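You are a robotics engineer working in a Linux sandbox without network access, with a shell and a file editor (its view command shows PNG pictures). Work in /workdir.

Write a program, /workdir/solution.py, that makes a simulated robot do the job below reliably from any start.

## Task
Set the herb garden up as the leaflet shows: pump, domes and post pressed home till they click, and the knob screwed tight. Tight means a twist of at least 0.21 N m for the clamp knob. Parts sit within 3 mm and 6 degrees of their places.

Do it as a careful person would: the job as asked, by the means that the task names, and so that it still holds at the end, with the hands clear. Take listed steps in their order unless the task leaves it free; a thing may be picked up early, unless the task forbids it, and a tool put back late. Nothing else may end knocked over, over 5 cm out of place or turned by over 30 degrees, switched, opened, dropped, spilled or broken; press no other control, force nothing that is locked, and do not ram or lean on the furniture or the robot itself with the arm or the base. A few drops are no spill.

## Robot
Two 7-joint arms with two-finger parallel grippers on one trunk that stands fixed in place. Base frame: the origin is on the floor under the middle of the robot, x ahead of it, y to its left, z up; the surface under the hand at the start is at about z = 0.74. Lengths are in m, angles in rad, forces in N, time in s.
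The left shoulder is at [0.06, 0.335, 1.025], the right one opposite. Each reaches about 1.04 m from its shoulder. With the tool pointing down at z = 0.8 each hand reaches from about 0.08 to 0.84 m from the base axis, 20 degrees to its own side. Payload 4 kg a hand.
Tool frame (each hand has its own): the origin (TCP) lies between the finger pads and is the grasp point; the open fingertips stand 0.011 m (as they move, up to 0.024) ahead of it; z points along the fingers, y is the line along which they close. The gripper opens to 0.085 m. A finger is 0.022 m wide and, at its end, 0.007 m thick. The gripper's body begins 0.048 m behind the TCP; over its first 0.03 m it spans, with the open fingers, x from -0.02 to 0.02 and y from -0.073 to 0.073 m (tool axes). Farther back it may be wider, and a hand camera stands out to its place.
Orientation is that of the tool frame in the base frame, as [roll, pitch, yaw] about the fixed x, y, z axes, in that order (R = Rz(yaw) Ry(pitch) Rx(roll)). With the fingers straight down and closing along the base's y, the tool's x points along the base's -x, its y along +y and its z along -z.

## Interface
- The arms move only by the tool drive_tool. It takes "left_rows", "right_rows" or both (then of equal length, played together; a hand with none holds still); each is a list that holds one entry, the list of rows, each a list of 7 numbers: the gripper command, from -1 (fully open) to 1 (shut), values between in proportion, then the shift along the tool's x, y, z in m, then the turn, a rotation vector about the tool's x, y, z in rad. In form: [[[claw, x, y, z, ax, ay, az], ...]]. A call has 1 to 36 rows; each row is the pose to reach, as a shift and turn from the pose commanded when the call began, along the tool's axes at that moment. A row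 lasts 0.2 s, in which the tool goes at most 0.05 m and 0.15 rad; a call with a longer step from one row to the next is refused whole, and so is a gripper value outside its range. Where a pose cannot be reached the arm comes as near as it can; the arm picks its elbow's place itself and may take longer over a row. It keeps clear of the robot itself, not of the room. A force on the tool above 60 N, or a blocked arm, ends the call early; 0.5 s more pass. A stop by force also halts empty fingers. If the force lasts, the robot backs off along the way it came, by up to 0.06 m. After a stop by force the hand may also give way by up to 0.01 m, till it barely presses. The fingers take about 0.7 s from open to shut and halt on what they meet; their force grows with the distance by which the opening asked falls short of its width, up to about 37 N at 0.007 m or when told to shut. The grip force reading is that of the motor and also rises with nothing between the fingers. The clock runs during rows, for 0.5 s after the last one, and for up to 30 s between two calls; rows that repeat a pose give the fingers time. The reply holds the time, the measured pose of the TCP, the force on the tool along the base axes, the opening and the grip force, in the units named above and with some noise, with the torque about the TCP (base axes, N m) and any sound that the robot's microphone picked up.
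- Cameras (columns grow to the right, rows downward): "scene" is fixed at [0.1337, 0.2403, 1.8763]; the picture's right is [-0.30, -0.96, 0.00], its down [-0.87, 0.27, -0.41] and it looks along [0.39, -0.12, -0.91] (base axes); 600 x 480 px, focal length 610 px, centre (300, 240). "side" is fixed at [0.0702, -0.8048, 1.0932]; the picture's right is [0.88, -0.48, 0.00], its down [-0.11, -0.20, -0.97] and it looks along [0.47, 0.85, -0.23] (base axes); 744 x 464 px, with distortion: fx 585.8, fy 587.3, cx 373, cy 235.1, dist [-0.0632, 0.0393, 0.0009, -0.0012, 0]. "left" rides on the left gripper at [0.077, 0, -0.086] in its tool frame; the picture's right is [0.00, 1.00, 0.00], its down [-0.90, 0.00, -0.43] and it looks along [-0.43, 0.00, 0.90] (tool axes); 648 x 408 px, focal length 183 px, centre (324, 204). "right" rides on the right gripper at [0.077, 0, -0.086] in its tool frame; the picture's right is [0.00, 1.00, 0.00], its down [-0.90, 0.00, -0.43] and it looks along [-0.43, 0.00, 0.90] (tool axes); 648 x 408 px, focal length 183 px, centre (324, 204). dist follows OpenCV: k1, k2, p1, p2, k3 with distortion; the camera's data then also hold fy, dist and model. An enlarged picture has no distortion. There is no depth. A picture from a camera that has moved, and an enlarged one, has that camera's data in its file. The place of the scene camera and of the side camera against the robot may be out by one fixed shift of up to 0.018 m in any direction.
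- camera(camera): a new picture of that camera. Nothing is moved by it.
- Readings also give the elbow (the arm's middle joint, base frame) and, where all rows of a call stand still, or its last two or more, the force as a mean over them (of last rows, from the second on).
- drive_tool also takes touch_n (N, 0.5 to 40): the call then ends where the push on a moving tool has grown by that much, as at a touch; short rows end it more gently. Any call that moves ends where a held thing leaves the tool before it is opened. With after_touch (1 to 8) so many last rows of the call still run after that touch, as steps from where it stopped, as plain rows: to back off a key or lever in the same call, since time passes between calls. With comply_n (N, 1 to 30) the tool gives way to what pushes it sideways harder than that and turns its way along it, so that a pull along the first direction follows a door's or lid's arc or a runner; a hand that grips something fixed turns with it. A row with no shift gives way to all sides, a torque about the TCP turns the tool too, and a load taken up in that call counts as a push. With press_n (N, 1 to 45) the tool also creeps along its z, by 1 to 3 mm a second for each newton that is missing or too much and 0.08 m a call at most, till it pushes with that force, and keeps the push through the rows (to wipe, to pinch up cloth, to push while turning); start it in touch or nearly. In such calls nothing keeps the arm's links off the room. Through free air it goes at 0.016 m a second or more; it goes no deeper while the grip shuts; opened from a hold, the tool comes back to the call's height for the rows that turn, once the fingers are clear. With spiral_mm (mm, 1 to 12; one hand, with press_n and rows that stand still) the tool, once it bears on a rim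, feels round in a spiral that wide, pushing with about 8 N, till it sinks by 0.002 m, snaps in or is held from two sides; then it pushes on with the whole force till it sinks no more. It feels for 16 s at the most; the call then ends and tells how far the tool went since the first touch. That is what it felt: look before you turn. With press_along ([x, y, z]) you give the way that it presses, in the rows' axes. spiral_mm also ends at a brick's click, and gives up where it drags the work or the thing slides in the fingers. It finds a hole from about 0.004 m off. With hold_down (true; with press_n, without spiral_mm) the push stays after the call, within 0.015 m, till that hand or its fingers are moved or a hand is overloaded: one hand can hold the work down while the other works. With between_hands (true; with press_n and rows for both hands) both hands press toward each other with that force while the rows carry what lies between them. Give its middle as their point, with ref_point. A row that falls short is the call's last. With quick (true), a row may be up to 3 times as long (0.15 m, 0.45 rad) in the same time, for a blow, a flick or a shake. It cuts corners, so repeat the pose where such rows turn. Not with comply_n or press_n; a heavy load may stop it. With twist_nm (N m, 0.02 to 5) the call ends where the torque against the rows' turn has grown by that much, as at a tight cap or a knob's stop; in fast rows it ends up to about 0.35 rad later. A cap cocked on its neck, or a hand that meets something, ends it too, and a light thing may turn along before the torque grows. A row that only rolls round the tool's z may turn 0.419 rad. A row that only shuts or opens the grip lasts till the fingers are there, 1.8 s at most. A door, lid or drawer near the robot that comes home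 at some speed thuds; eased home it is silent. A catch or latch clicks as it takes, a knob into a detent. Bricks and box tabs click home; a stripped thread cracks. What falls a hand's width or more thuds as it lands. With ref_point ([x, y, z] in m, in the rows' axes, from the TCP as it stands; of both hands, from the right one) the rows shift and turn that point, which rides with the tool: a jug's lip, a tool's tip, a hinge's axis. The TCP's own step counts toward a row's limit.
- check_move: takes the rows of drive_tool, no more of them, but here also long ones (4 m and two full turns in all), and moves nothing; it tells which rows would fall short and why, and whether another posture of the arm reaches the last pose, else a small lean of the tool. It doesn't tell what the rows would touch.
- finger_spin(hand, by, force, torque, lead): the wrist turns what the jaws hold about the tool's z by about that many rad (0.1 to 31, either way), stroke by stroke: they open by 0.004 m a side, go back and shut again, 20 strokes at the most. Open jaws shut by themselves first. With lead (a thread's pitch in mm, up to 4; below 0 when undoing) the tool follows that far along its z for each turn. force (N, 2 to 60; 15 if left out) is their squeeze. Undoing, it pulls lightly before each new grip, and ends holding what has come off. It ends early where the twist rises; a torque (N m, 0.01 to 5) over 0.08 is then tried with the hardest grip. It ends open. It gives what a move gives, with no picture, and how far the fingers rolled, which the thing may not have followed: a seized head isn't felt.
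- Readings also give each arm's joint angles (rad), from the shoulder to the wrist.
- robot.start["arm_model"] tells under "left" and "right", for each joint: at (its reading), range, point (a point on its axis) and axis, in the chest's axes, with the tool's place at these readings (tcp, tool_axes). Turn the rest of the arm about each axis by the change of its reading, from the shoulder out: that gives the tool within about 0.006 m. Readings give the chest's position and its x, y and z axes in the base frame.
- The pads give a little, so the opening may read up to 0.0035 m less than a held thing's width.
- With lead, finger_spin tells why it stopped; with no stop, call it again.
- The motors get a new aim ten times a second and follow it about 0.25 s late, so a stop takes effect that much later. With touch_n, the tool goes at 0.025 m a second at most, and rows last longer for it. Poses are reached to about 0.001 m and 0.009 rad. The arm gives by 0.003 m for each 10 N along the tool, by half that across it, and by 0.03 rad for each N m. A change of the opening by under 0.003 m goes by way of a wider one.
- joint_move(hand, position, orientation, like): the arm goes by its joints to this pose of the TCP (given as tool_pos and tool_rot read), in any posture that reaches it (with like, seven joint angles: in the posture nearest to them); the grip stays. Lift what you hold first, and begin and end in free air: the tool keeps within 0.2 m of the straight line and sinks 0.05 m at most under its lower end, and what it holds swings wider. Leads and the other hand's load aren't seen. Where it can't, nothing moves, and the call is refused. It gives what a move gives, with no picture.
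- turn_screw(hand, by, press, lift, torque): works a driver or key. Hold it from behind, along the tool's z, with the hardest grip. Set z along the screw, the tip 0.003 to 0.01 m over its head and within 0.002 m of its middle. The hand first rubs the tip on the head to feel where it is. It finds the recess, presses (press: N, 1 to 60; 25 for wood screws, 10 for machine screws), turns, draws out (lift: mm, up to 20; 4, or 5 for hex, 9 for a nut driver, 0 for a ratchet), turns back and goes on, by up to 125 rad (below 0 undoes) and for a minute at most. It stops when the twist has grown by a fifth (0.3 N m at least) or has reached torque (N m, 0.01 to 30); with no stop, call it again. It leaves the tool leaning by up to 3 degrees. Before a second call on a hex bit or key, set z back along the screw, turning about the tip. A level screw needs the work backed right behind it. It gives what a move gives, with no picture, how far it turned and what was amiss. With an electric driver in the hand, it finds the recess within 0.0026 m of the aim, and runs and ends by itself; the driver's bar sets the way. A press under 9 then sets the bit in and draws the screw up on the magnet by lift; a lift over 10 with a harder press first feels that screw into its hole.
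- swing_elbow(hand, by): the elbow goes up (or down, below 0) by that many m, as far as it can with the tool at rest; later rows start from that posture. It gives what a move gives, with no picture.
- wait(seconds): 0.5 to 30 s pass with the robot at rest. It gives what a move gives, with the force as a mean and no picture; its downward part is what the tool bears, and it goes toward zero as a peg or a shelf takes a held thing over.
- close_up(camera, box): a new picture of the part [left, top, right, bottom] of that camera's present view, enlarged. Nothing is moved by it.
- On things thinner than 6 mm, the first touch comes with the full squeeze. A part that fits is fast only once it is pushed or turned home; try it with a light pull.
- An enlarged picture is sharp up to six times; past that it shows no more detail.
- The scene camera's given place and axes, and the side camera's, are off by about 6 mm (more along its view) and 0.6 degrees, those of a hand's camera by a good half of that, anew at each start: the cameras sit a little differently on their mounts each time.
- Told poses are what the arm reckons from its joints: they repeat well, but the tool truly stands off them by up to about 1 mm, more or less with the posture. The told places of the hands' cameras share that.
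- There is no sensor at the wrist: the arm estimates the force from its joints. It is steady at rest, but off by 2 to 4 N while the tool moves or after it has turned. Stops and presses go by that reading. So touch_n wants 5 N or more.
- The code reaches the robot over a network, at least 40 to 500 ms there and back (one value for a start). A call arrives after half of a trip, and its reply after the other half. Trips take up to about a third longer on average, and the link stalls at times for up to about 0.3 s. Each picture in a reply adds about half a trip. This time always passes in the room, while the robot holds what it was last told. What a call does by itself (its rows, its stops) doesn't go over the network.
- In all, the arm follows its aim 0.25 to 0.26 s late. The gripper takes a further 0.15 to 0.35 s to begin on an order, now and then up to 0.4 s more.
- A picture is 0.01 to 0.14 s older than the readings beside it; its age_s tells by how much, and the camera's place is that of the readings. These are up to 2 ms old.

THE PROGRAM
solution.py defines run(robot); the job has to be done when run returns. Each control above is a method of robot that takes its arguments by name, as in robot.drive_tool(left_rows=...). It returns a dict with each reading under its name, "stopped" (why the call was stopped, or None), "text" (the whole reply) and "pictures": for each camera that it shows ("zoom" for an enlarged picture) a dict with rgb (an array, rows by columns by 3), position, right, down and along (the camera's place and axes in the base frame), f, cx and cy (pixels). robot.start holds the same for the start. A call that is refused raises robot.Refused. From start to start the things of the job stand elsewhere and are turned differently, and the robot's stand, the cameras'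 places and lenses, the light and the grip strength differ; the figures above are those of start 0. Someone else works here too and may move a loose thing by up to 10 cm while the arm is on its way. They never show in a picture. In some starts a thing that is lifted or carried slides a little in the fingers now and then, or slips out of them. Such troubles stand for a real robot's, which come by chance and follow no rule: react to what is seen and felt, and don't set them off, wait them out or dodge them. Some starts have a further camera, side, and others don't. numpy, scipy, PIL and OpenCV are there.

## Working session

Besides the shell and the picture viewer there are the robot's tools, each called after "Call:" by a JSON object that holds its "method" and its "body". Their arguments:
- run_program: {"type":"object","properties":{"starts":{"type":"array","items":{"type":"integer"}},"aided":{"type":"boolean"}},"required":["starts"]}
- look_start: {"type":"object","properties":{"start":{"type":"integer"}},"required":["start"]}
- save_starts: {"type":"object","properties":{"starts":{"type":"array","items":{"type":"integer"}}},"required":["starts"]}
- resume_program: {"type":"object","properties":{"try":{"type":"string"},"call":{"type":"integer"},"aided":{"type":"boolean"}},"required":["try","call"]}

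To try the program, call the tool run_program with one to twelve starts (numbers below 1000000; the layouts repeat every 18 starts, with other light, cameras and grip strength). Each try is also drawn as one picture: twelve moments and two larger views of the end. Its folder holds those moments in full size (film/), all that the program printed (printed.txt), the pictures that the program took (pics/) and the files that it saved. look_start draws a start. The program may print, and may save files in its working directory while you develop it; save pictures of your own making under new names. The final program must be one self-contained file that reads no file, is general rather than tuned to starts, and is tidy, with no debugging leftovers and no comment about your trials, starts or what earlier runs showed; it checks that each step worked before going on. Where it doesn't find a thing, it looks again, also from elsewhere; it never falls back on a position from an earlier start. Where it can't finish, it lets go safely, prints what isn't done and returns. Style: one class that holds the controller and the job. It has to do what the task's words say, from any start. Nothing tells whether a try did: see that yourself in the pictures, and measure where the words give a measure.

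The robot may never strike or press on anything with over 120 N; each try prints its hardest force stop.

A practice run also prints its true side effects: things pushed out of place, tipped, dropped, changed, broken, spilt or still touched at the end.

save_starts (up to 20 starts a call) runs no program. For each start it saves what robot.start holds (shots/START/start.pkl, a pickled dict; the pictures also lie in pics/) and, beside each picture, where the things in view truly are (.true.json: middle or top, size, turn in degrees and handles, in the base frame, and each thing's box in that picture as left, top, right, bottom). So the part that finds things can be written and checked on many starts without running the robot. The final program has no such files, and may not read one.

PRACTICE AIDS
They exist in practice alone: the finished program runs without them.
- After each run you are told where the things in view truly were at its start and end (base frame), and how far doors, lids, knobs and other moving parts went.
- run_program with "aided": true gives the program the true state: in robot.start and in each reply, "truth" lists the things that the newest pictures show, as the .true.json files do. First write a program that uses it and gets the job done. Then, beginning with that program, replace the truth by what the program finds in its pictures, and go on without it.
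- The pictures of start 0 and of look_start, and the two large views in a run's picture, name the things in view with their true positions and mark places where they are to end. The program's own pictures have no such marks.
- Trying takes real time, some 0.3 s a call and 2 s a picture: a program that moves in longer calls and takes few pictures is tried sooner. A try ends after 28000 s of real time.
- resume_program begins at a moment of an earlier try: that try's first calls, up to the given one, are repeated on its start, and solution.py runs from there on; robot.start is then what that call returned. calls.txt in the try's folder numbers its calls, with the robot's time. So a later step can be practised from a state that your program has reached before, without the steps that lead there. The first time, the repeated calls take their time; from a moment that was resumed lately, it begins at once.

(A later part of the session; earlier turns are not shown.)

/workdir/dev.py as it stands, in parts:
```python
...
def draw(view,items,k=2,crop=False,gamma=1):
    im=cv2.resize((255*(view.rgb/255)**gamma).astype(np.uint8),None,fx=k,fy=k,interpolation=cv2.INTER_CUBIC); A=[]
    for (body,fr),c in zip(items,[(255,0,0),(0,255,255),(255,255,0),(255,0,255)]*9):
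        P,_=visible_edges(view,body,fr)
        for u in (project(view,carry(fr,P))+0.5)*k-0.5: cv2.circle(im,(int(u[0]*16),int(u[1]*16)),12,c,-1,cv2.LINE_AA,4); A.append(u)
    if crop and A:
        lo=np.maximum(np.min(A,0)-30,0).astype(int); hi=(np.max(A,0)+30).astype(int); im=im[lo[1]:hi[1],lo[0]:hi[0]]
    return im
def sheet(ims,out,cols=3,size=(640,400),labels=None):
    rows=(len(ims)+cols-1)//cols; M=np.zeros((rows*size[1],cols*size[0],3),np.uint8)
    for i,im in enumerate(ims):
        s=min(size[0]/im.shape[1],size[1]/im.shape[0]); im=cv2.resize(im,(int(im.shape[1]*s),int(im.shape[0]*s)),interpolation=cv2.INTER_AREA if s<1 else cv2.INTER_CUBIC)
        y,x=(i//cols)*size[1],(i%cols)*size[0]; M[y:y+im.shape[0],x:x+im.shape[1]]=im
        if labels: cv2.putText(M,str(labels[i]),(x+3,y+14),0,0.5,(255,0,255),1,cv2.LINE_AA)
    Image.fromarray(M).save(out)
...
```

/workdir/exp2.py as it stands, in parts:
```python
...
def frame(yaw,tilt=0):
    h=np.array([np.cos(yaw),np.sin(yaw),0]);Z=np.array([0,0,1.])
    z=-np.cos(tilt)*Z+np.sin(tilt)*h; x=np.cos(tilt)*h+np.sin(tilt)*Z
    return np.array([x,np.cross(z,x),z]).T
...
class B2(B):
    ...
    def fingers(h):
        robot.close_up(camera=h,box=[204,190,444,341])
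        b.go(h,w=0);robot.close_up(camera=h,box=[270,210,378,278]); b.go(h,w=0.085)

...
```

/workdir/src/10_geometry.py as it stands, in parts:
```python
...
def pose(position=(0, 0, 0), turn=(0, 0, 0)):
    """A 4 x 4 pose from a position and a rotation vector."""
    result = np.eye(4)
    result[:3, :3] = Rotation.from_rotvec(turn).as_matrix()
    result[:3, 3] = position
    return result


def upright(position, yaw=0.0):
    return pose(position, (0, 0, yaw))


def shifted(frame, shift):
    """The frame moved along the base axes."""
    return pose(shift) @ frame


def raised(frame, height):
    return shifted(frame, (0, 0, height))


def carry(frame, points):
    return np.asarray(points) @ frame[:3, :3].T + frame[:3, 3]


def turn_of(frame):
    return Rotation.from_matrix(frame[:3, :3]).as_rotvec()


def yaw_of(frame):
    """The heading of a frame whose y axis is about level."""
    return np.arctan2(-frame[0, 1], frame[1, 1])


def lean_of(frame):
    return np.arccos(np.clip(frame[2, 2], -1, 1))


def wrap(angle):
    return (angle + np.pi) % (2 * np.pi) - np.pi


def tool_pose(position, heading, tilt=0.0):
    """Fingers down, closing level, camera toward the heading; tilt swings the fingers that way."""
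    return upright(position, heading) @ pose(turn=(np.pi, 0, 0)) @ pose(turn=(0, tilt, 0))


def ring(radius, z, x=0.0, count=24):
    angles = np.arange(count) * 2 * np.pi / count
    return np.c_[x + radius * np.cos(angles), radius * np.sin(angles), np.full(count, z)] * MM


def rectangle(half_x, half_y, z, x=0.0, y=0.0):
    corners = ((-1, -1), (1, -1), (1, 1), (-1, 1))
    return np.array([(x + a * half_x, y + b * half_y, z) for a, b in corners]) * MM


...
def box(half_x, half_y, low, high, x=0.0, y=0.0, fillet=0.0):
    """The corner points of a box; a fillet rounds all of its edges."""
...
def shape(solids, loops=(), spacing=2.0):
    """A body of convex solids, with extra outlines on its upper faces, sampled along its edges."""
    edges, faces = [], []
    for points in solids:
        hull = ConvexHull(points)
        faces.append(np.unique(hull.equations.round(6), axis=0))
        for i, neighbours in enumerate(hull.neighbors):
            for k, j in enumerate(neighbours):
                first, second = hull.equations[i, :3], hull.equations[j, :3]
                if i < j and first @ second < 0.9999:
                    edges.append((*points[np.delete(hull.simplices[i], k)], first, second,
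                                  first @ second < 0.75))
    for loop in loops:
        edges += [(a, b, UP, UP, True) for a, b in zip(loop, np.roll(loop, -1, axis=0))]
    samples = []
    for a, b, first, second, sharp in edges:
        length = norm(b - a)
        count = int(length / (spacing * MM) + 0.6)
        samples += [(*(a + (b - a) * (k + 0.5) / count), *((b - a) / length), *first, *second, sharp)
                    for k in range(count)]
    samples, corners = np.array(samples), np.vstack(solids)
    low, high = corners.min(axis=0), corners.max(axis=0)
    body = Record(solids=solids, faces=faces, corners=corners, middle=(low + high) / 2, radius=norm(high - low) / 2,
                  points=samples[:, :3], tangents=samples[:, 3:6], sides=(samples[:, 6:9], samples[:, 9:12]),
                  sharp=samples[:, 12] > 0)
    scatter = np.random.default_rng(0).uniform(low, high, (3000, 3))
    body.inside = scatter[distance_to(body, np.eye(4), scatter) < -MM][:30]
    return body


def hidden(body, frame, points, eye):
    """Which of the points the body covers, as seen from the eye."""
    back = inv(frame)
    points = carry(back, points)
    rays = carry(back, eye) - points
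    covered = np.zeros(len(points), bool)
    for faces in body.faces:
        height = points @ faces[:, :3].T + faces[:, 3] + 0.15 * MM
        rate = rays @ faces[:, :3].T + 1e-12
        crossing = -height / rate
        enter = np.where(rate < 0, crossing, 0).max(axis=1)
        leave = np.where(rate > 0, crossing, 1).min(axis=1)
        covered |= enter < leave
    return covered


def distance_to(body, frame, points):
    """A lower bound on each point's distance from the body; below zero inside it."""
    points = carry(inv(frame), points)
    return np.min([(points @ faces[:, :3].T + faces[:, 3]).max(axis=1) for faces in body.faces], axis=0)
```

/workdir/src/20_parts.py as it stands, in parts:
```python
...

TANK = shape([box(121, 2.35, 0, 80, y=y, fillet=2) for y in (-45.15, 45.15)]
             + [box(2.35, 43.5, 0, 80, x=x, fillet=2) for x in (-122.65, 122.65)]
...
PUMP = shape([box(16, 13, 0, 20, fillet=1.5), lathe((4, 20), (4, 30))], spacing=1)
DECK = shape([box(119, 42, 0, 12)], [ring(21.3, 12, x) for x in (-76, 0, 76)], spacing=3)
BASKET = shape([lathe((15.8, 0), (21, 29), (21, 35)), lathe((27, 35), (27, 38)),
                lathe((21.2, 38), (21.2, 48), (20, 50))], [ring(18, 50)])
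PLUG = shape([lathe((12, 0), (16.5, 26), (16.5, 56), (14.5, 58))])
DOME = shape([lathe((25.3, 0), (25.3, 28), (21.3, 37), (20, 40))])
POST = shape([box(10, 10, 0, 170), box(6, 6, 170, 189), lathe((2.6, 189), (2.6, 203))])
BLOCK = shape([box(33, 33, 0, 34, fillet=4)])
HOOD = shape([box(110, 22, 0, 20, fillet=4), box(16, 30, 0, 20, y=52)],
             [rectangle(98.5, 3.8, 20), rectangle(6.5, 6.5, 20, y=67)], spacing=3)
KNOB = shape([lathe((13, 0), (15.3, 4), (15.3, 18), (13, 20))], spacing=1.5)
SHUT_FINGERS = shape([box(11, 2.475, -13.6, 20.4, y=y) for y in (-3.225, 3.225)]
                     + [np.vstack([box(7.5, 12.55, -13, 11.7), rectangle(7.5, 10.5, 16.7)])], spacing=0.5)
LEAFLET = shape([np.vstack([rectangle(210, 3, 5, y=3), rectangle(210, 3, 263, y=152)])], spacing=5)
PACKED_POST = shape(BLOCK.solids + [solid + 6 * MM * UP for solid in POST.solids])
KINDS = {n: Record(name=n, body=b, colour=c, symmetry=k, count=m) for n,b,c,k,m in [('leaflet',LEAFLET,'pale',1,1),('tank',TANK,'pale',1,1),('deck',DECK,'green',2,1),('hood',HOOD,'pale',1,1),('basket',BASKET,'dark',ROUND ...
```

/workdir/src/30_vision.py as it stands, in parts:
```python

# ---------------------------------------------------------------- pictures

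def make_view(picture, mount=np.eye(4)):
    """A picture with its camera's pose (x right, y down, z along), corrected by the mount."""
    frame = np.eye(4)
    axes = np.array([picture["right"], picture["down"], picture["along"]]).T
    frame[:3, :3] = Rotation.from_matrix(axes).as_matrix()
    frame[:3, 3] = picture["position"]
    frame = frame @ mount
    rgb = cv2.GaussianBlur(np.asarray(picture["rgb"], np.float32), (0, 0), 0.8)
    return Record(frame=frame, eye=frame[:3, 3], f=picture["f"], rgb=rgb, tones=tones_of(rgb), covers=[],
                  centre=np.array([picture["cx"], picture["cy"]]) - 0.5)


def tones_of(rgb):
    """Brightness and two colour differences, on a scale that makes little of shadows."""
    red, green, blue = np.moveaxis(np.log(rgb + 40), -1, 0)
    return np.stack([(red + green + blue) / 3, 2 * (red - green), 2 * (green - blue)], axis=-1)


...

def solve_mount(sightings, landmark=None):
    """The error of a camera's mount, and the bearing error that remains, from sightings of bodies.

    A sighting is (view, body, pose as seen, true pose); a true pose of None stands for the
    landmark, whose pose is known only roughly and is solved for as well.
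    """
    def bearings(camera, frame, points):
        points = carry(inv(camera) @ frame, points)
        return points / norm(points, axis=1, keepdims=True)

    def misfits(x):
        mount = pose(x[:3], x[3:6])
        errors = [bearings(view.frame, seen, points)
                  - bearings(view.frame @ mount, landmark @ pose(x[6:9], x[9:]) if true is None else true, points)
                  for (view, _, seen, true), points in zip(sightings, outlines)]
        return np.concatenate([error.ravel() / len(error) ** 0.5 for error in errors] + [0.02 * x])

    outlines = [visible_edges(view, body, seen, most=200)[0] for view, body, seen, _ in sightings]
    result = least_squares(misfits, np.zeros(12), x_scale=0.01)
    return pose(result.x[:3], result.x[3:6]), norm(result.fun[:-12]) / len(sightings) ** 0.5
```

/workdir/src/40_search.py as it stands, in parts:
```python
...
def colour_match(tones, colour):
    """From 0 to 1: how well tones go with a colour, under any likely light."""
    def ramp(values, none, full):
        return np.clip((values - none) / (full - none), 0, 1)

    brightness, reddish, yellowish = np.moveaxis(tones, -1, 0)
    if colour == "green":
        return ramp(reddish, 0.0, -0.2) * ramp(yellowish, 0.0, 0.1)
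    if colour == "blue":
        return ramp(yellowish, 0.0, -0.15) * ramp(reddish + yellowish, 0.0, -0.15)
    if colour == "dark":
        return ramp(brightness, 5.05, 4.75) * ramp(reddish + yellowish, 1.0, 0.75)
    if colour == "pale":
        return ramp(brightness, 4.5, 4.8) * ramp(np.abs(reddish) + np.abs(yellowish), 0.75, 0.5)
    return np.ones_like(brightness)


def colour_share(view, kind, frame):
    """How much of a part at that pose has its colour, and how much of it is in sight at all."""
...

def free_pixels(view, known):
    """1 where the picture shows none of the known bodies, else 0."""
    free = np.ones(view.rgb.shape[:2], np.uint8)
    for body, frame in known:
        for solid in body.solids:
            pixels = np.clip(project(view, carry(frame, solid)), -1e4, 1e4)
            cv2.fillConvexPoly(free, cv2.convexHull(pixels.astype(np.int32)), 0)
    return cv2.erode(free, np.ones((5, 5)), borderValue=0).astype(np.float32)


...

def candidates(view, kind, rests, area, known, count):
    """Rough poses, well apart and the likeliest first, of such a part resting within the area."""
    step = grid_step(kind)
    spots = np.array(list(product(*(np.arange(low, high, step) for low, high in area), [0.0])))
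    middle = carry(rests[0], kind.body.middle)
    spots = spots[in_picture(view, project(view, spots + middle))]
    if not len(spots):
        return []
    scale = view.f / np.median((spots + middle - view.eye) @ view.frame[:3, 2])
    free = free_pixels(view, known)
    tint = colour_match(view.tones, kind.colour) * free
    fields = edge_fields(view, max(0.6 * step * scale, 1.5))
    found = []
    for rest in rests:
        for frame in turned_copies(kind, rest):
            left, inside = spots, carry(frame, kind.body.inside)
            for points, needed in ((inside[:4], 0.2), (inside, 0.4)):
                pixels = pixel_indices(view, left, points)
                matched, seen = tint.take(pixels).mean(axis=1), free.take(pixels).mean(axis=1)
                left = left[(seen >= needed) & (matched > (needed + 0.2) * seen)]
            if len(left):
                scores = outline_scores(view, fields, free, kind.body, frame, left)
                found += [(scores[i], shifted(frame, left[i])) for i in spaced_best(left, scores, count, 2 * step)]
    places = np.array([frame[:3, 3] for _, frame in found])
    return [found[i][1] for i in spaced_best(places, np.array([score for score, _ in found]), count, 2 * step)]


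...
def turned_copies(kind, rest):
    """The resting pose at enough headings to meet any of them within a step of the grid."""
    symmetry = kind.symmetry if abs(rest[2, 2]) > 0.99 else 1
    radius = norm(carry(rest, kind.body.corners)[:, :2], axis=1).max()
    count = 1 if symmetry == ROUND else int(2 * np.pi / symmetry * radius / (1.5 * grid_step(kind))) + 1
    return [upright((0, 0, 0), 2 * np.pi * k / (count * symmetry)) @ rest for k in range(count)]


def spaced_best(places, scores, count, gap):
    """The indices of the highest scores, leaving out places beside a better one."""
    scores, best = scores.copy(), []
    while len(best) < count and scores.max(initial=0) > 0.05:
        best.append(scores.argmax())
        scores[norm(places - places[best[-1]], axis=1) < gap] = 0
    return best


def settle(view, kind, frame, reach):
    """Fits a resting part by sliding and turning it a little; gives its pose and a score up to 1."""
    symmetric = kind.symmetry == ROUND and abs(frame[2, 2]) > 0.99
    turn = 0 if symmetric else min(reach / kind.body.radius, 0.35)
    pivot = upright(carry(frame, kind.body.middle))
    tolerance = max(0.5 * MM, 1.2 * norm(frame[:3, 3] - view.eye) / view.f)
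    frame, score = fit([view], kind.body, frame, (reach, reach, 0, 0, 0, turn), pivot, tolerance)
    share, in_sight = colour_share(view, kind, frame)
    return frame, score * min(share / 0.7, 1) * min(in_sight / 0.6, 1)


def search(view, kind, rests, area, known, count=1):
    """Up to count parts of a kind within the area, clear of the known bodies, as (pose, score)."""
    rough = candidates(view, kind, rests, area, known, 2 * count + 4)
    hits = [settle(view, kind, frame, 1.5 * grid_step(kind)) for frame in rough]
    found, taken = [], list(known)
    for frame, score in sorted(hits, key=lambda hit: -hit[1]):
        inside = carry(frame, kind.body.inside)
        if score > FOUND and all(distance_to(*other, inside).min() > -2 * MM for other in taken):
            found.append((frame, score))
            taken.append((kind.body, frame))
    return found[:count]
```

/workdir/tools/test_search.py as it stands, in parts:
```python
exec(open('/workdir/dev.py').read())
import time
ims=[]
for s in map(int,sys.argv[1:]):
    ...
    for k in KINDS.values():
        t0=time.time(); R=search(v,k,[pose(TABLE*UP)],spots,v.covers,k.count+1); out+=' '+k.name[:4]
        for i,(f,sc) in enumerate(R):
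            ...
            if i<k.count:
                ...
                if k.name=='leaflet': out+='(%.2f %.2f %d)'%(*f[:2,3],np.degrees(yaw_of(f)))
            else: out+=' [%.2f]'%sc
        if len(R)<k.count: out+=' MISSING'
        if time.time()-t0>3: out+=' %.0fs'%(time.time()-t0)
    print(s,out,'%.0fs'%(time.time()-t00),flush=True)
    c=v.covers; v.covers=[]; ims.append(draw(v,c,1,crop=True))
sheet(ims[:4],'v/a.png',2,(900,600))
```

View /workdir/v/a.png

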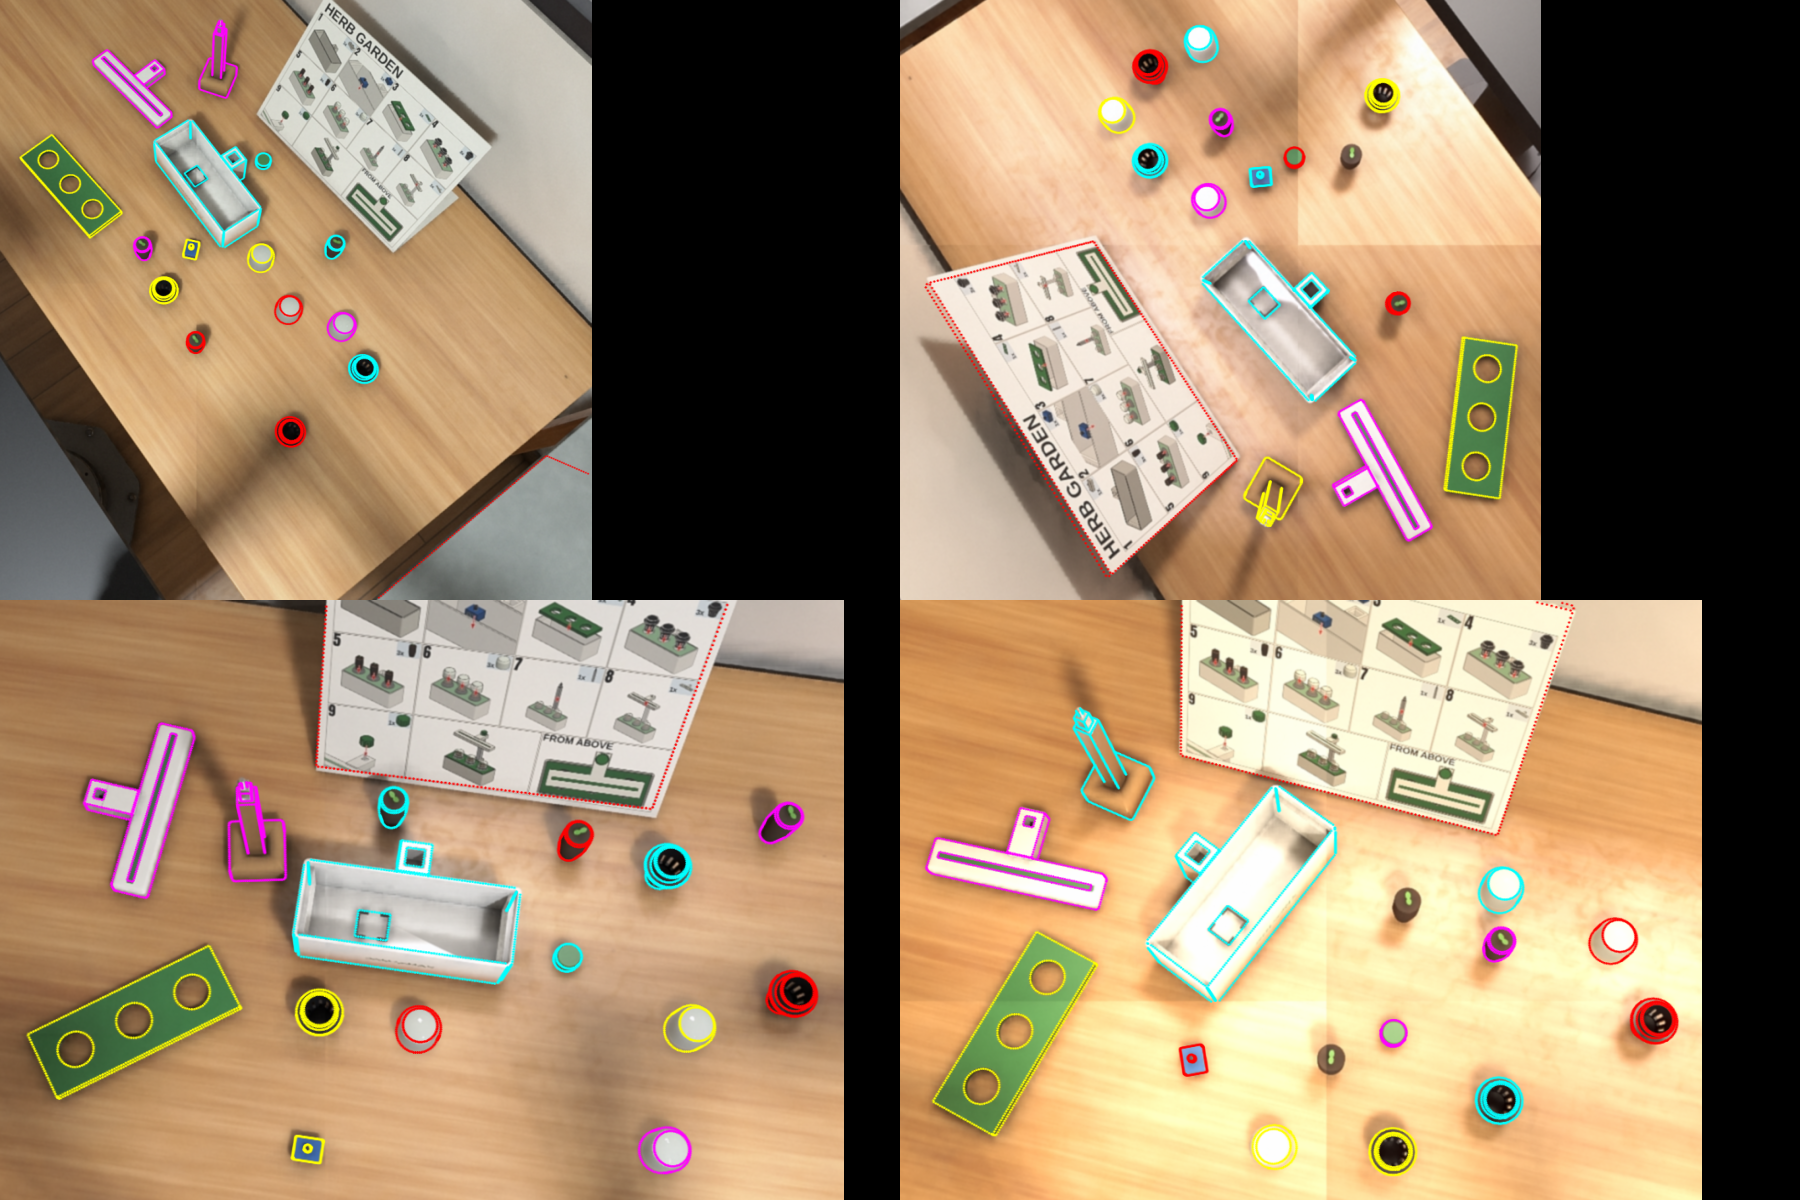

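```bash
cd /workdir && python - <<'E'
p='/workdir/src/40_search.py'; s=open(p).read()
s=s.replace('ramp(brightness, 5.05, 4.75) * ramp(reddish + yellowish, 1.0, 0.75)','ramp(brightness, -0.25, -0.45) * ramp(reddish + yellowish, 1.25, 0.95)').replace('ramp(brightness, 4.5, 4.8)','ramp(brightness, -0.9, -0.6)')
open(p,'w').write(s)
p='/workdir/src/30_vision.py'; s=open(p).read()
s=s.replace('''    return Record(frame=frame, eye=frame[:3, 3], f=picture["f"], rgb=rgb, tones=tones_of(rgb), covers=[],''','''    tones = tones_of(rgb)
    tones[..., 0] -= np.percentile(tones[::4, ::4, 0], 80)
    return Record(frame=frame, eye=frame[:3, 3], f=picture["f"], rgb=rgb, tones=tones, covers=[],''')
open(p,'w').write(s)
p='/workdir/src/20_parts.py'; s=open(p).read()
import re
s=re.sub(r'LEAFLET = .*\n','''EASEL = pose((0, 0, 7 * MM), (np.radians(60), 0, 0))
LEAFLET = shape([carry(EASEL, box(210, 148.5, -4, 0, y=148.5))],
                [carry(EASEL, rectangle(half_x, half_y, 0, y=y))
                 for half_x, half_y, y in ((203, 127, 134), (203, 42.3, 134), (101.5, 84.7, 176.3))], spacing=5)
''',s)
open(p,'w').write(s)
E
sed -i "s/^    c=v.covers;/    np.save(f'v\/leaf{s}.npy',rect(v,v.covers[0][1]@EASEL,-215,215,-5,302,0,ppm=.75,grid=1000,stretch=False)); c=v.covers;/; s/e<.04/e<.06/" tools/test_search.py
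(python tools/test_search.py 0 1 2 4 5 6 7 8 9 > /tmp/o1 &  python tools/test_search.py 3 10 11 12 13 14 15 16 17 > /tmp/o2; wait; cat /tmp/o1 /tmp/o2 | sed 's/tank.*bask/ bask/; s/dome.*post/ post/')
python - <<'E'
exec(open('/workdir/dev.py').read())
sheet([np.load(f'v/leaf{s}.npy') for s in range(18)],'v/a.png',6,(323,231),range(18))
E
```

```text
0  leaf 0.55(0.88 0.09 -88) [0.55]  bask 0.74 0.73 0.73 [0.32] plug 0.81 0.81 0.81 [0.41]  post 0.74 [0.39] 15s
1  leaf 0.52(0.90 0.06 -86) [0.39]  bask 0.79 0.76 0.75 [0.36] plug 0.77 0.73 0.72 [0.39]  post 0.66 [0.33] 16s
2  leaf 0.63(0.94 0.13 -86) [0.63] 4s  bask 0.81 0.79 0.77 [0.38] plug 0.81 0.78 0.78 [0.50]  post 0.68 [0.50] 16s
4  leaf 0.64(0.96 0.02 90) [0.52] 4s  bask 0.79 0.76 0.75 [0.32] plug 0.81 0.81 0.77 [0.44]  post 0.73 [0.40] 18s
5  leaf 0.55(0.94 0.14 -89) [0.55] 3s  bask 0.82 0.82 0.75 [0.40] plug 0.82 0.80 0.76 [0.46]  post 0.69 [0.46] 13s
6  leaf 0.62(0.82 0.06 -90) [0.44]  bask 0.73 0.71 0.68 [0.36] plug 0.81 0.77 0.75 [0.52]  post 0.67 19s
7  leaf 0.54(0.84 0.07 89) [0.54] 4s  bask 0.76 0.72 0.70 [0.39] plug 0.83 0.83 0.79 [0.43]  post 0.71 [0.40] 20s
8  leaf 0.63(0.81 0.17 -85) [0.54] 3s  bask 0.75 0.72 0.67 [0.37] plug 0.80 0.79 0.77 [0.56]  post 0.70 3s 22s
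9  leaf 0.51(0.87 0.22 -89) [0.47] 6s  bask 0.83 0.81 0.75 [0.34] plug 0.74 0.67 0.64 [0.47]  post 0.74 [0.30] 19s
3  leaf 0.57(0.85 -0.00 -92) [0.45] 3s  bask 0.76 0.73 0.69 [0.35] plug 0.83 0.80 0.79 [0.48]  post 0.59 [0.35] 4s 17s
10  leaf 0.53(0.91 -0.05 -91) [0.53] 6s  bask 0.77 0.75 0.74 [0.33] plug 0.75 0.75 0.68 [0.44]  post 0.67 [0.30] 17s
11  leaf 0.59(0.90 0.16 -86) [0.57]  bask 0.74 0.73 0.73 [0.36] plug 0.80 0.80 0.73 [0.37]  post 0.69 [0.31] 15s
12  leaf 0.51(0.86 -0.00 -90) [0.47] 4s  bask 0.79 0.78 0.71 [0.49] plug 0.83 0.83 0.79 [0.62]  post 0.64 [0.38] 19s
13  leaf 0.58(0.82 -0.04 -90) [0.55]  bask 0.80 0.77 0.73 [0.43] plug 0.82 0.80 0.78 [0.63]  post 0.60 [0.32] 15s
14  leaf 0.59(0.87 -0.05 -92) [0.43] 4s  bask 0.78 0.77 0.74 [0.32] plug 0.82 0.81 0.76 [0.60]  post 0.64 [0.44] 20s
15  leaf 0.57(0.85 0.13 -90) [0.43] 4s  bask 0.74 0.67 0.65 [0.38] plug 0.79 0.79 0.74  post 0.64 20s
16  leaf 0.64(0.87 -0.02 -89) [0.64] 5s  bask 0.77 0.73 0.73 [0.37] plug 0.82 0.80 0.80 [0.52]  post 0.61 [0.35] 18s
17  leaf 0.59(0.87 0.19 -89) [0.59] 3s  bask 0.81 0.80 0.78 [0.34] plug 0.81 0.79 0.78 [0.48]  post 0.67 24s
```

View /workdir/v/a.png

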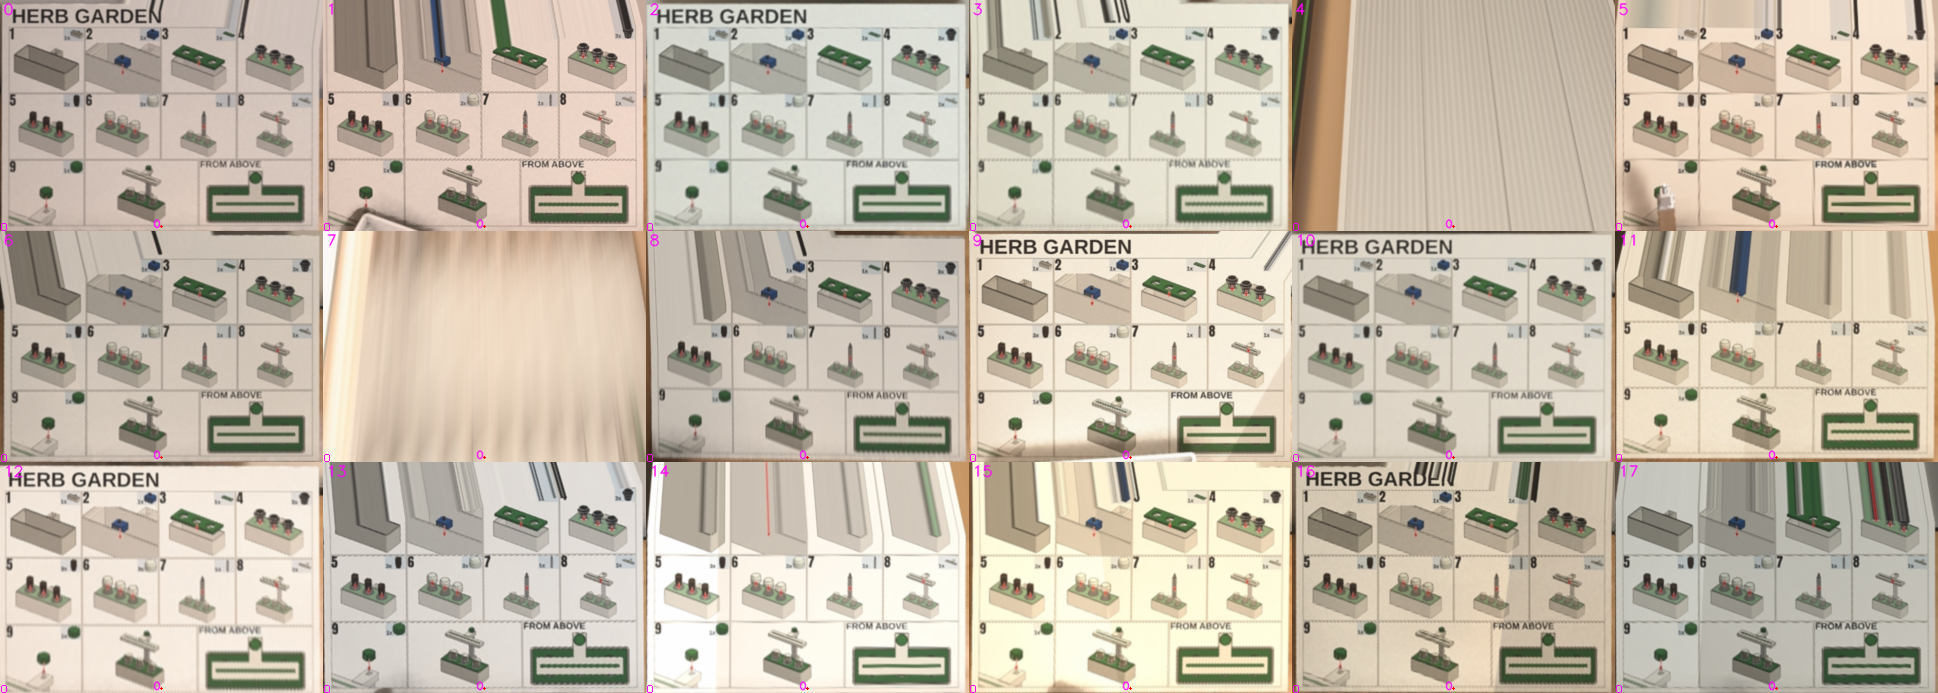

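```bash
cd /workdir && python - <<'E'
p='/workdir/src/20_parts.py'; s=open(p).read()
import re
s=re.sub(r'EASEL = .*?spacing=5\)\n','''LEAFLET = shape([carry(pose(7 * MM * UP, (np.pi / 3, 0, 0)), box(210, 148.5, -4, 0, y=148.5))], spacing=5)
''',s,flags=re.S)
open(p,'w').write(s)
p='/workdir/src/40_search.py'; s=open(p).read()
a=s.index('    for rest in rests:\n'); b=s.index('    places = np.array([frame')
blk=s[a:b].split('\n')[2:]
s=s[:a]+'    for frame in rests:\n'+'\n'.join(l[4:] for l in blk)+s[b:]
open(p,'w').write(s)
p='/workdir/tools/test_search.py'; s=open(p).read()
s=re.sub(r'np.save.*?False\)\); ','',s).replace('[pose(TABLE*UP)]',"([upright(TABLE*UP,a) for a in np.radians(np.arange(-115,-64,5))] if k.name=='leaflet' else turned_copies(k,pose(TABLE*UP)))")
s=s.replace("else: out+=' [%.2f]'%sc","""else:
                out+=' [%.2f]'%sc
                if sc>.45 and k.name!='leaflet': FP.append((draw(v,[(k.body,f)],2,crop=True),f'{s} {k.name} {sc:.2f} {f[:2,3].round(2)}'))""").replace('ims=[]','ims=[];FP=[]')
s+="if FP: sheet([a for a,b in FP],'v/b.png',6,(260,200),[b for a,b in FP])\n"
open(p,'w').write(s)
E
python tools/test_search.py 2 4 7 8 12 13 14 | cut -c1-45
```

```text
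2  leaf 0.67(0.94 0.13 -86) [0.67] tank 0.74 
4  leaf 0.75(0.87 0.09 -89) [0.75] tank 0.66 
7  leaf 0.73(0.84 0.11 -90) [0.66] tank 0.58 
8  leaf 0.76(0.81 0.17 -85) [0.76] tank 0.72 
12  leaf 0.69(0.86 0.00 -90) [0.69] tank 0.69
13  leaf 0.79(0.82 -0.04 -89) [0.79] tank 0.6
14  leaf 0.72(0.87 -0.05 -92) [0.72] tank 0.6
```

View /workdir/v/b.png

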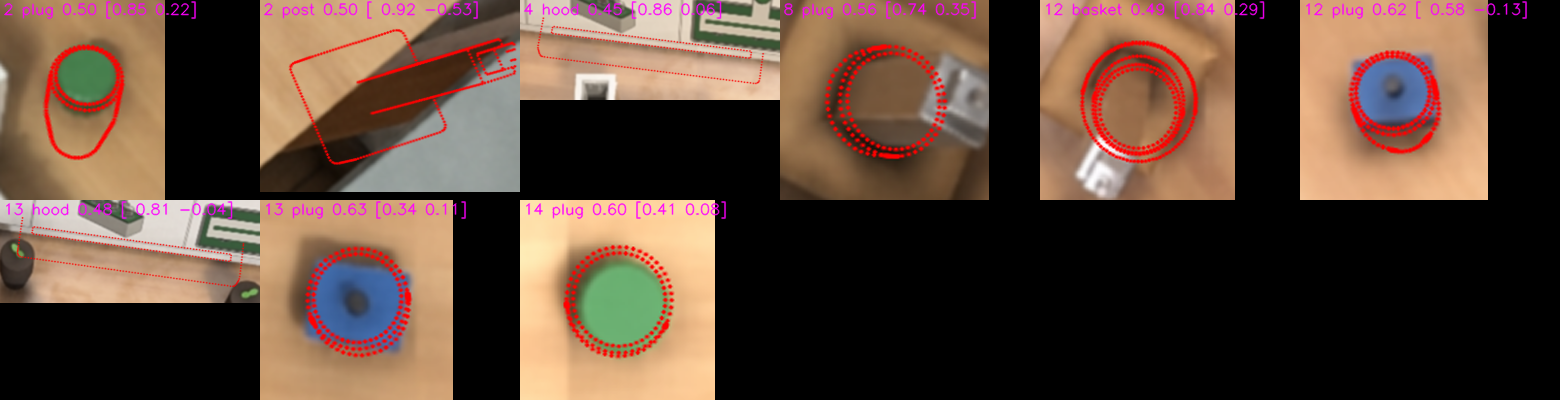

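```bash
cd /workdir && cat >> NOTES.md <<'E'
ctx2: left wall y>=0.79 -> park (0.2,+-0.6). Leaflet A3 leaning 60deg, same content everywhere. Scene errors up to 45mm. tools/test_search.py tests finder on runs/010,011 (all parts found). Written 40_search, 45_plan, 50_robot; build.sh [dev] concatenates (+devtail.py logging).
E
python - <<'E'
import re
p='/workdir/src/20_parts.py'; s=open(p).read()
s=s[:s.index('PACKED_POST =')]
s+='''IN_BLOCK = pose(6 * MM * UP)


def grip_at(point, width, below, axis=None, lean=70, cost=0.0):
    """A way to hold a part: at a point, closing along one of its axes (any level one if it is round).

    The fingertips may reach so far below the point, and the fingers lean by so many degrees.
    """
    return Record(point=np.array(point) * MM, width=width * MM, below=below * MM, axis=axis,
                  lean=np.radians(lean), cost=cost)


def kind_of(name, body, colour=None, symmetry=1, count=1, grips=(), clicks=False):
    return Record(name=name, body=body, colour=colour, symmetry=symmetry, count=count, grips=grips, clicks=clicks)


PACKED_POST = kind_of("packed post", joined([(BLOCK, np.eye(4)), (POST, IN_BLOCK)]), symmetry=4)
EMPTY_BLOCK = kind_of("block", BLOCK)
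KINDS = {kind.name: kind for kind in [          # in the order in which they are looked for
    kind_of("leaflet", LEAFLET, "pale"),
    kind_of("tank", TANK, "pale", grips=[grip_at((0, 70, 68), 36.6, 10, X, cost=0.5)]
            + [grip_at((x, y, 72), 4.7, 8, Y) for x, y in ((0, -45.2), (-40, 45.2), (40, 45.2))]
            + [grip_at((x, 0, 76), 4.7, 6, X, 30) for x in (-122.6, 122.6)]),
    kind_of("deck", DECK, "green", 2, grips=[grip_at((x, 0, 7), 34.9, 5.5, X, 8) for x in (-38, 38)]),
    kind_of("hood", HOOD, "pale", grips=[grip_at((0, 37, 10), 32, 8, X, 40)]
            + [grip_at((x, 0, 10), 44, 8, Y, 55, abs(x) / 60) for x in (-60, -32, 32, 60)]),
    kind_of("pump", PUMP, "blue", 2, clicks=True, grips=[grip_at((0, 0, 15), 32, 7, X), grip_at((0, 0, 12), 26, 9, Y)]),
    kind_of("knob", KNOB, "green", ROUND, grips=[grip_at((0, 0, 11), 30.3, 8)]),
    kind_of("basket", BASKET, "dark", ROUND, 3, grips=[grip_at((0, 0, 45), 41.8, 6)]),
    kind_of("dome", DOME, "pale", ROUND, 3, clicks=True, grips=[grip_at((0, 0, 17), 50.6, 11)]),
    kind_of("plug", PLUG, "dark", ROUND, 3, grips=[grip_at((0, 0, 53), 32.5, 5)]),
    kind_of("post", POST, None, 4, clicks=True, grips=[grip_at((0, 0, 158), 20, 12, axis) for axis in (X, Y)])]}


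def leaflet_steps():
    """Each part's seat in the tank's axes, the step that it rests on, and a height that clears the rest."""
    def step(name, position, host, clear):
        return Record(kind=KINDS[name], seat=pose(np.array(position) * MM), host=host, lift=(clear - position[2]) * MM)

    tank = step("tank", (0, 0, 0), None, 0)
    pump, deck = step("pump", (-37.5, 0, 8), tank, 95), step("deck", (0, 0, 68), tank, 100)
    baskets = [step("basket", (x, 0, 44), deck, 110) for x in HOLES]
    plugs = [step("plug", (x, 0, 48), basket, 128) for x, basket in zip(HOLES, baskets)]
    domes = [step("dome", (x, 0, 83), basket, 138) for x, basket in zip(HOLES, baskets)]
    post = step("post", (0, SOCKET, 45), tank, 138)
    hood, knob = step("hood", (0, 0, 215), post, 265), step("knob", (0, SOCKET, 241), post, 263)
    return [tank, pump, deck, *baskets, *plugs, *domes, post, hood, knob]


def fingertip(opening):
    """How far the fingertips stand ahead of the TCP, in m."""
    return np.sqrt((57 * MM) ** 2 - (opening / 2 - 6.4 * MM) ** 2) - 33 * MM


@lru_cache(maxsize=None)
def gripper(opening):
    """The fingers, their links and the palm, in the tool's axes."""
    def slab(half_x, near, far, z):
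        return rectangle(half_x, (far - near) / 2, z, y=(far + near) / 2)

    pad, tip = opening / 2 / MM, fingertip(opening) / MM
    finger = np.vstack([slab(11, pad, pad + 7, tip), slab(11, pad, pad + 13, tip - 14),
                        slab(14, pad, pad + 13, tip - 42)])
    links = np.vstack([slab(14, pad, pad + 32, tip - 42), slab(20, 8, 73, -80)])
    return shape([finger, finger * (1, -1, 1), links, links * (1, -1, 1), box(20, 25, -80, -48)], spacing=8)


HAND_BALLS = np.array([(80, 0, -98, 28), (50, 0, -125, 20), (0, 0, -105, 40)]      # x, y, z, radius
                      + [(0, 0, z, 50) for z in range(-350, -140, 40)]) * MM
HAND_CAMERA = pose((0.0767, 0, -0.0865), (-0.3485, -0.3485, 1.5423))
KNUCKLES = shape([box(13.5, 15, -40, -16)])
'''
s=s.replace('''TANK = shape(''','''HOLES = (-76, 0, 76)
SOCKET = 66.8
TANK = shape(''').replace('y=66.8','y=SOCKET').replace('y=67','y=SOCKET').replace('for x in (-76, 0, 76)]','for x in HOLES]')
open(p,'w').write(s)

p='/workdir/src/10_geometry.py'; s=open(p).read()
s=s.replace('''Record(solids=solids, faces=faces, corners=corners, middle=(low + high) / 2, radius=norm(high - low) / 2,
                  points=samples[:, :3], tangents=samples[:, 3:6], sides=(samples[:, 6:9], samples[:, 9:12]),
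                  sharp=samples[:, 12] > 0)''','''Record(solids=solids, loops=loops, faces=faces, corners=corners,
                  middle=(low + high) / 2, half=(high - low) / 2, radius=norm(high - low) / 2,
                  points=samples[:, :3], tangents=samples[:, 3:6],
                  sides=(samples[:, 6:9], samples[:, 9:12]), sharp=samples[:, 12] > 0)''')
s=s.replace('''def hidden(''','''def joined(members):
    """One body made of several, each given with its pose."""
    return shape([carry(frame, solid) for body, frame in members for solid in body.solids],
                 [carry(frame, loop) for body, frame in members for loop in body.loops], spacing=3)


def hidden(''')
s=s.replace('''def ring(''','''def heading_of(tool):
    return np.arctan2(tool[0, 1], -tool[1, 1])


def between(first, second, step, turn_step=0.1):
    """Poses along the straight way from one pose to another, the first left out."""
    move = inv(first) @ second
    count = int(max(norm(move[:3, 3]) / step, norm(turn_of(move)) / turn_step)) + 1
    return [first @ pose(move[:3, 3] * k / count, turn_of(move) * k / count) for k in range(1, count + 1)]


def ring(''')
open(p,'w').write(s)

p='/workdir/src/40_search.py'; s=open(p).read()
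s=s.replace('''        return ramp(brightness, -0.25, -0.45) * ramp(reddish + yellowish, 1.25, 0.95)''','''        return (ramp(brightness, -0.25, -0.45) * ramp(reddish + yellowish, 1.25, 0.95)
                * ramp(np.minimum(reddish, yellowish), -0.35, -0.2))''')
open(p,'w').write(s)
E
cat > src/00_head.py <<'E'
"""Sets up the herb garden: pump, deck, baskets, plugs, domes, post, hood and clamp knob.

Parts are found by laying their outlines on the pictures. Each one is measured again in the
fingers, together with its seat, and is lowered until it is felt, or heard, to be home.
"""
from functools import lru_cache
from itertools import product
from types import SimpleNamespace as Record

import cv2
import numpy as np
from numpy.linalg import inv, norm
from scipy import ndimage
from scipy.optimize import least_squares
from scipy.spatial import ConvexHull
from scipy.spatial.transform import Rotation

MM = 0.001
X, Y = 0, 1
UP = np.array([0.0, 0.0, 1.0])
ROUND = 24                  # the symmetry that stands for a round part

TABLE = 0.74
WORK_AREA = np.array([(0.27, 1.0), (-0.55, 0.75)])      # x and y ranges in which parts are looked for
SPARE_AREA = np.array([(0.38, 0.70), (-0.35, 0.55)])    # and those in which they may be set down

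SIDES = {"left": 1, "right": -1}
SHOULDERS = {hand: np.array([0.06, 0.335 * side, 1.025]) for hand, side in SIDES.items()}
UPPER_ARM, FOREARM, WRIST_TO_TCP = 0.4208, 0.3143, 0.3095
ELBOW_UP = [0.0, 0.2, 0.0, 1.5, 0.0, 1.4, 0.0]
WIDEST = 0.085
WIDER_TO_TAKE, WIDER_TO_LEAVE = 18 * MM, 10 * MM        # the opening beyond a part's width
HOVER = 0.075               # the height above a grasp from which the hand looks at the part
AMPLE = 0.025               # a clearance beyond which more is of no use

PROFILE = 40                # samples to each side of an edge
FAINT_EDGE = 0.05           # the change of tone that counts as half an edge
FOUND, STILL_THERE = 0.42, 0.33     # the least scores for a new sighting and for an expected one
E
cat > src/45_plan.py <<'E'


# ---------------------------------------------------------------- planning

def excess(values, easy, limit):
    """A cost that is 0 up to the easy value, 1 at the limit and infinite beyond it."""
    share = np.maximum((values - easy) / (limit - easy), 0)
    return np.where(share > 1, np.inf, share ** 2)


def strain(hand, tools):
    """How hard each tool pose is for the arm with its elbow up; infinite where it is out of reach."""
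    tools = np.reshape(tools, (-1, 4, 4))
    arm = tools[:, :3, 3] - WRIST_TO_TCP * tools[:, :3, 2] - SHOULDERS[hand]
    length, azimuth = norm(arm, axis=1), np.arctan2(arm[:, 1], arm[:, 0])
    droop = np.arccos(np.clip((FOREARM ** 2 + length ** 2 - UPPER_ARM ** 2) / (2 * FOREARM * length), -1, 1))
    slope = np.arcsin(arm[:, 2] / length) - droop
    forearm = np.c_[np.cos(slope) * np.cos(azimuth), np.cos(slope) * np.sin(azimuth), np.sin(slope)]
    x, y, z = np.einsum("ni,nij->jn", forearm, tools[:, :3, :3])
    bend, roll = np.arccos(np.clip(z, -1, 1)), np.abs(np.arctan2(y, x))
    return (2 * excess(length, 0.67, 0.727) + excess(length, 0.34, 0.27) + excess(roll, 0.8, 2.4)
            + excess(bend, 1.7, 1.95) + excess(bend, 0.5, 0.2))


def hand_balls(opening, load=None):
    """The hand, and the part that it holds, as balls (x, y, z, radius) in the tool's axes."""
    points = [gripper(opening).corners, gripper(opening).points]
    if load:
        outline = load.part.kind.body.points
        points.append(carry(load.hold, outline[::len(outline) // 150 + 1]))
    return np.vstack([np.pad(np.vstack(points), ((0, 0), (0, 1))), HAND_BALLS])


def clearances(balls, tools, obstacles):
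    """For each tool pose, the balls' clearance from the table and then from each obstacle."""
    tools = np.reshape(tools, (-1, 4, 4))
    centres = balls[:, :3] @ tools[:, :3, :3].transpose(0, 2, 1) + tools[:, None, :3, 3]
    radii = np.broadcast_to(balls[:, 3], centres.shape[:2])
    result = [np.minimum((centres[..., 2] - radii).min(axis=1) - TABLE, AMPLE)]
    for body, frame in obstacles:
        near = np.abs(carry(inv(frame), centres) - body.middle) - body.half < (radii + AMPLE)[..., None]
        near = near.all(axis=-1)
        gaps = np.full(near.shape, AMPLE)
        if near.any():
            gaps[near] = distance_to(body, frame, centres[near]) - radii[near]
        result.append(gaps.min(axis=1, initial=AMPLE))
    return np.array(result).T


def effort(hand, tools, opening, obstacles, lift):
    """The cost of working at each tool pose and of coming down to it from the height of lift."""
    costs = (strain(hand, tools) + strain(hand, raised(tools, lift))) / 2
    able = np.isfinite(costs)
    gaps = clearances(hand_balls(opening), tools[able], obstacles)
    costs[able] += np.where(gaps[:, 0] < MM, np.inf, 2 * excess(gaps[:, 1:], 12 * MM, 0.5 * MM).sum(axis=1))
    return costs


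def grasps(kind, frame, grip):
    """The tool poses that take a part by that grip, and a cost that grows with the fingers' lean."""
    if grip.axis is None:
        headings = np.arange(ROUND) * 2 * np.pi / ROUND
        if abs(frame[2, 2]) < 0.9:
            headings = np.arctan2(frame[1, 2], frame[0, 2]) + np.array([0, np.pi])
    else:
        x, y, z = frame[:3, grip.axis]
        headings = np.arctan2(x, -y) + np.array([0, np.pi] if abs(z) < 0.25 else [])
    tools, costs = [], []
    for heading, tilt in product(headings, np.radians([-25, -12, 0, 12, 25, 37, 50, 65])):
        tool = tool_pose(carry(frame, grip.point), heading, tilt)
        sine, _, cosine = tool[:3, :3].T @ frame[:3, 2] * (1, 1, -1)
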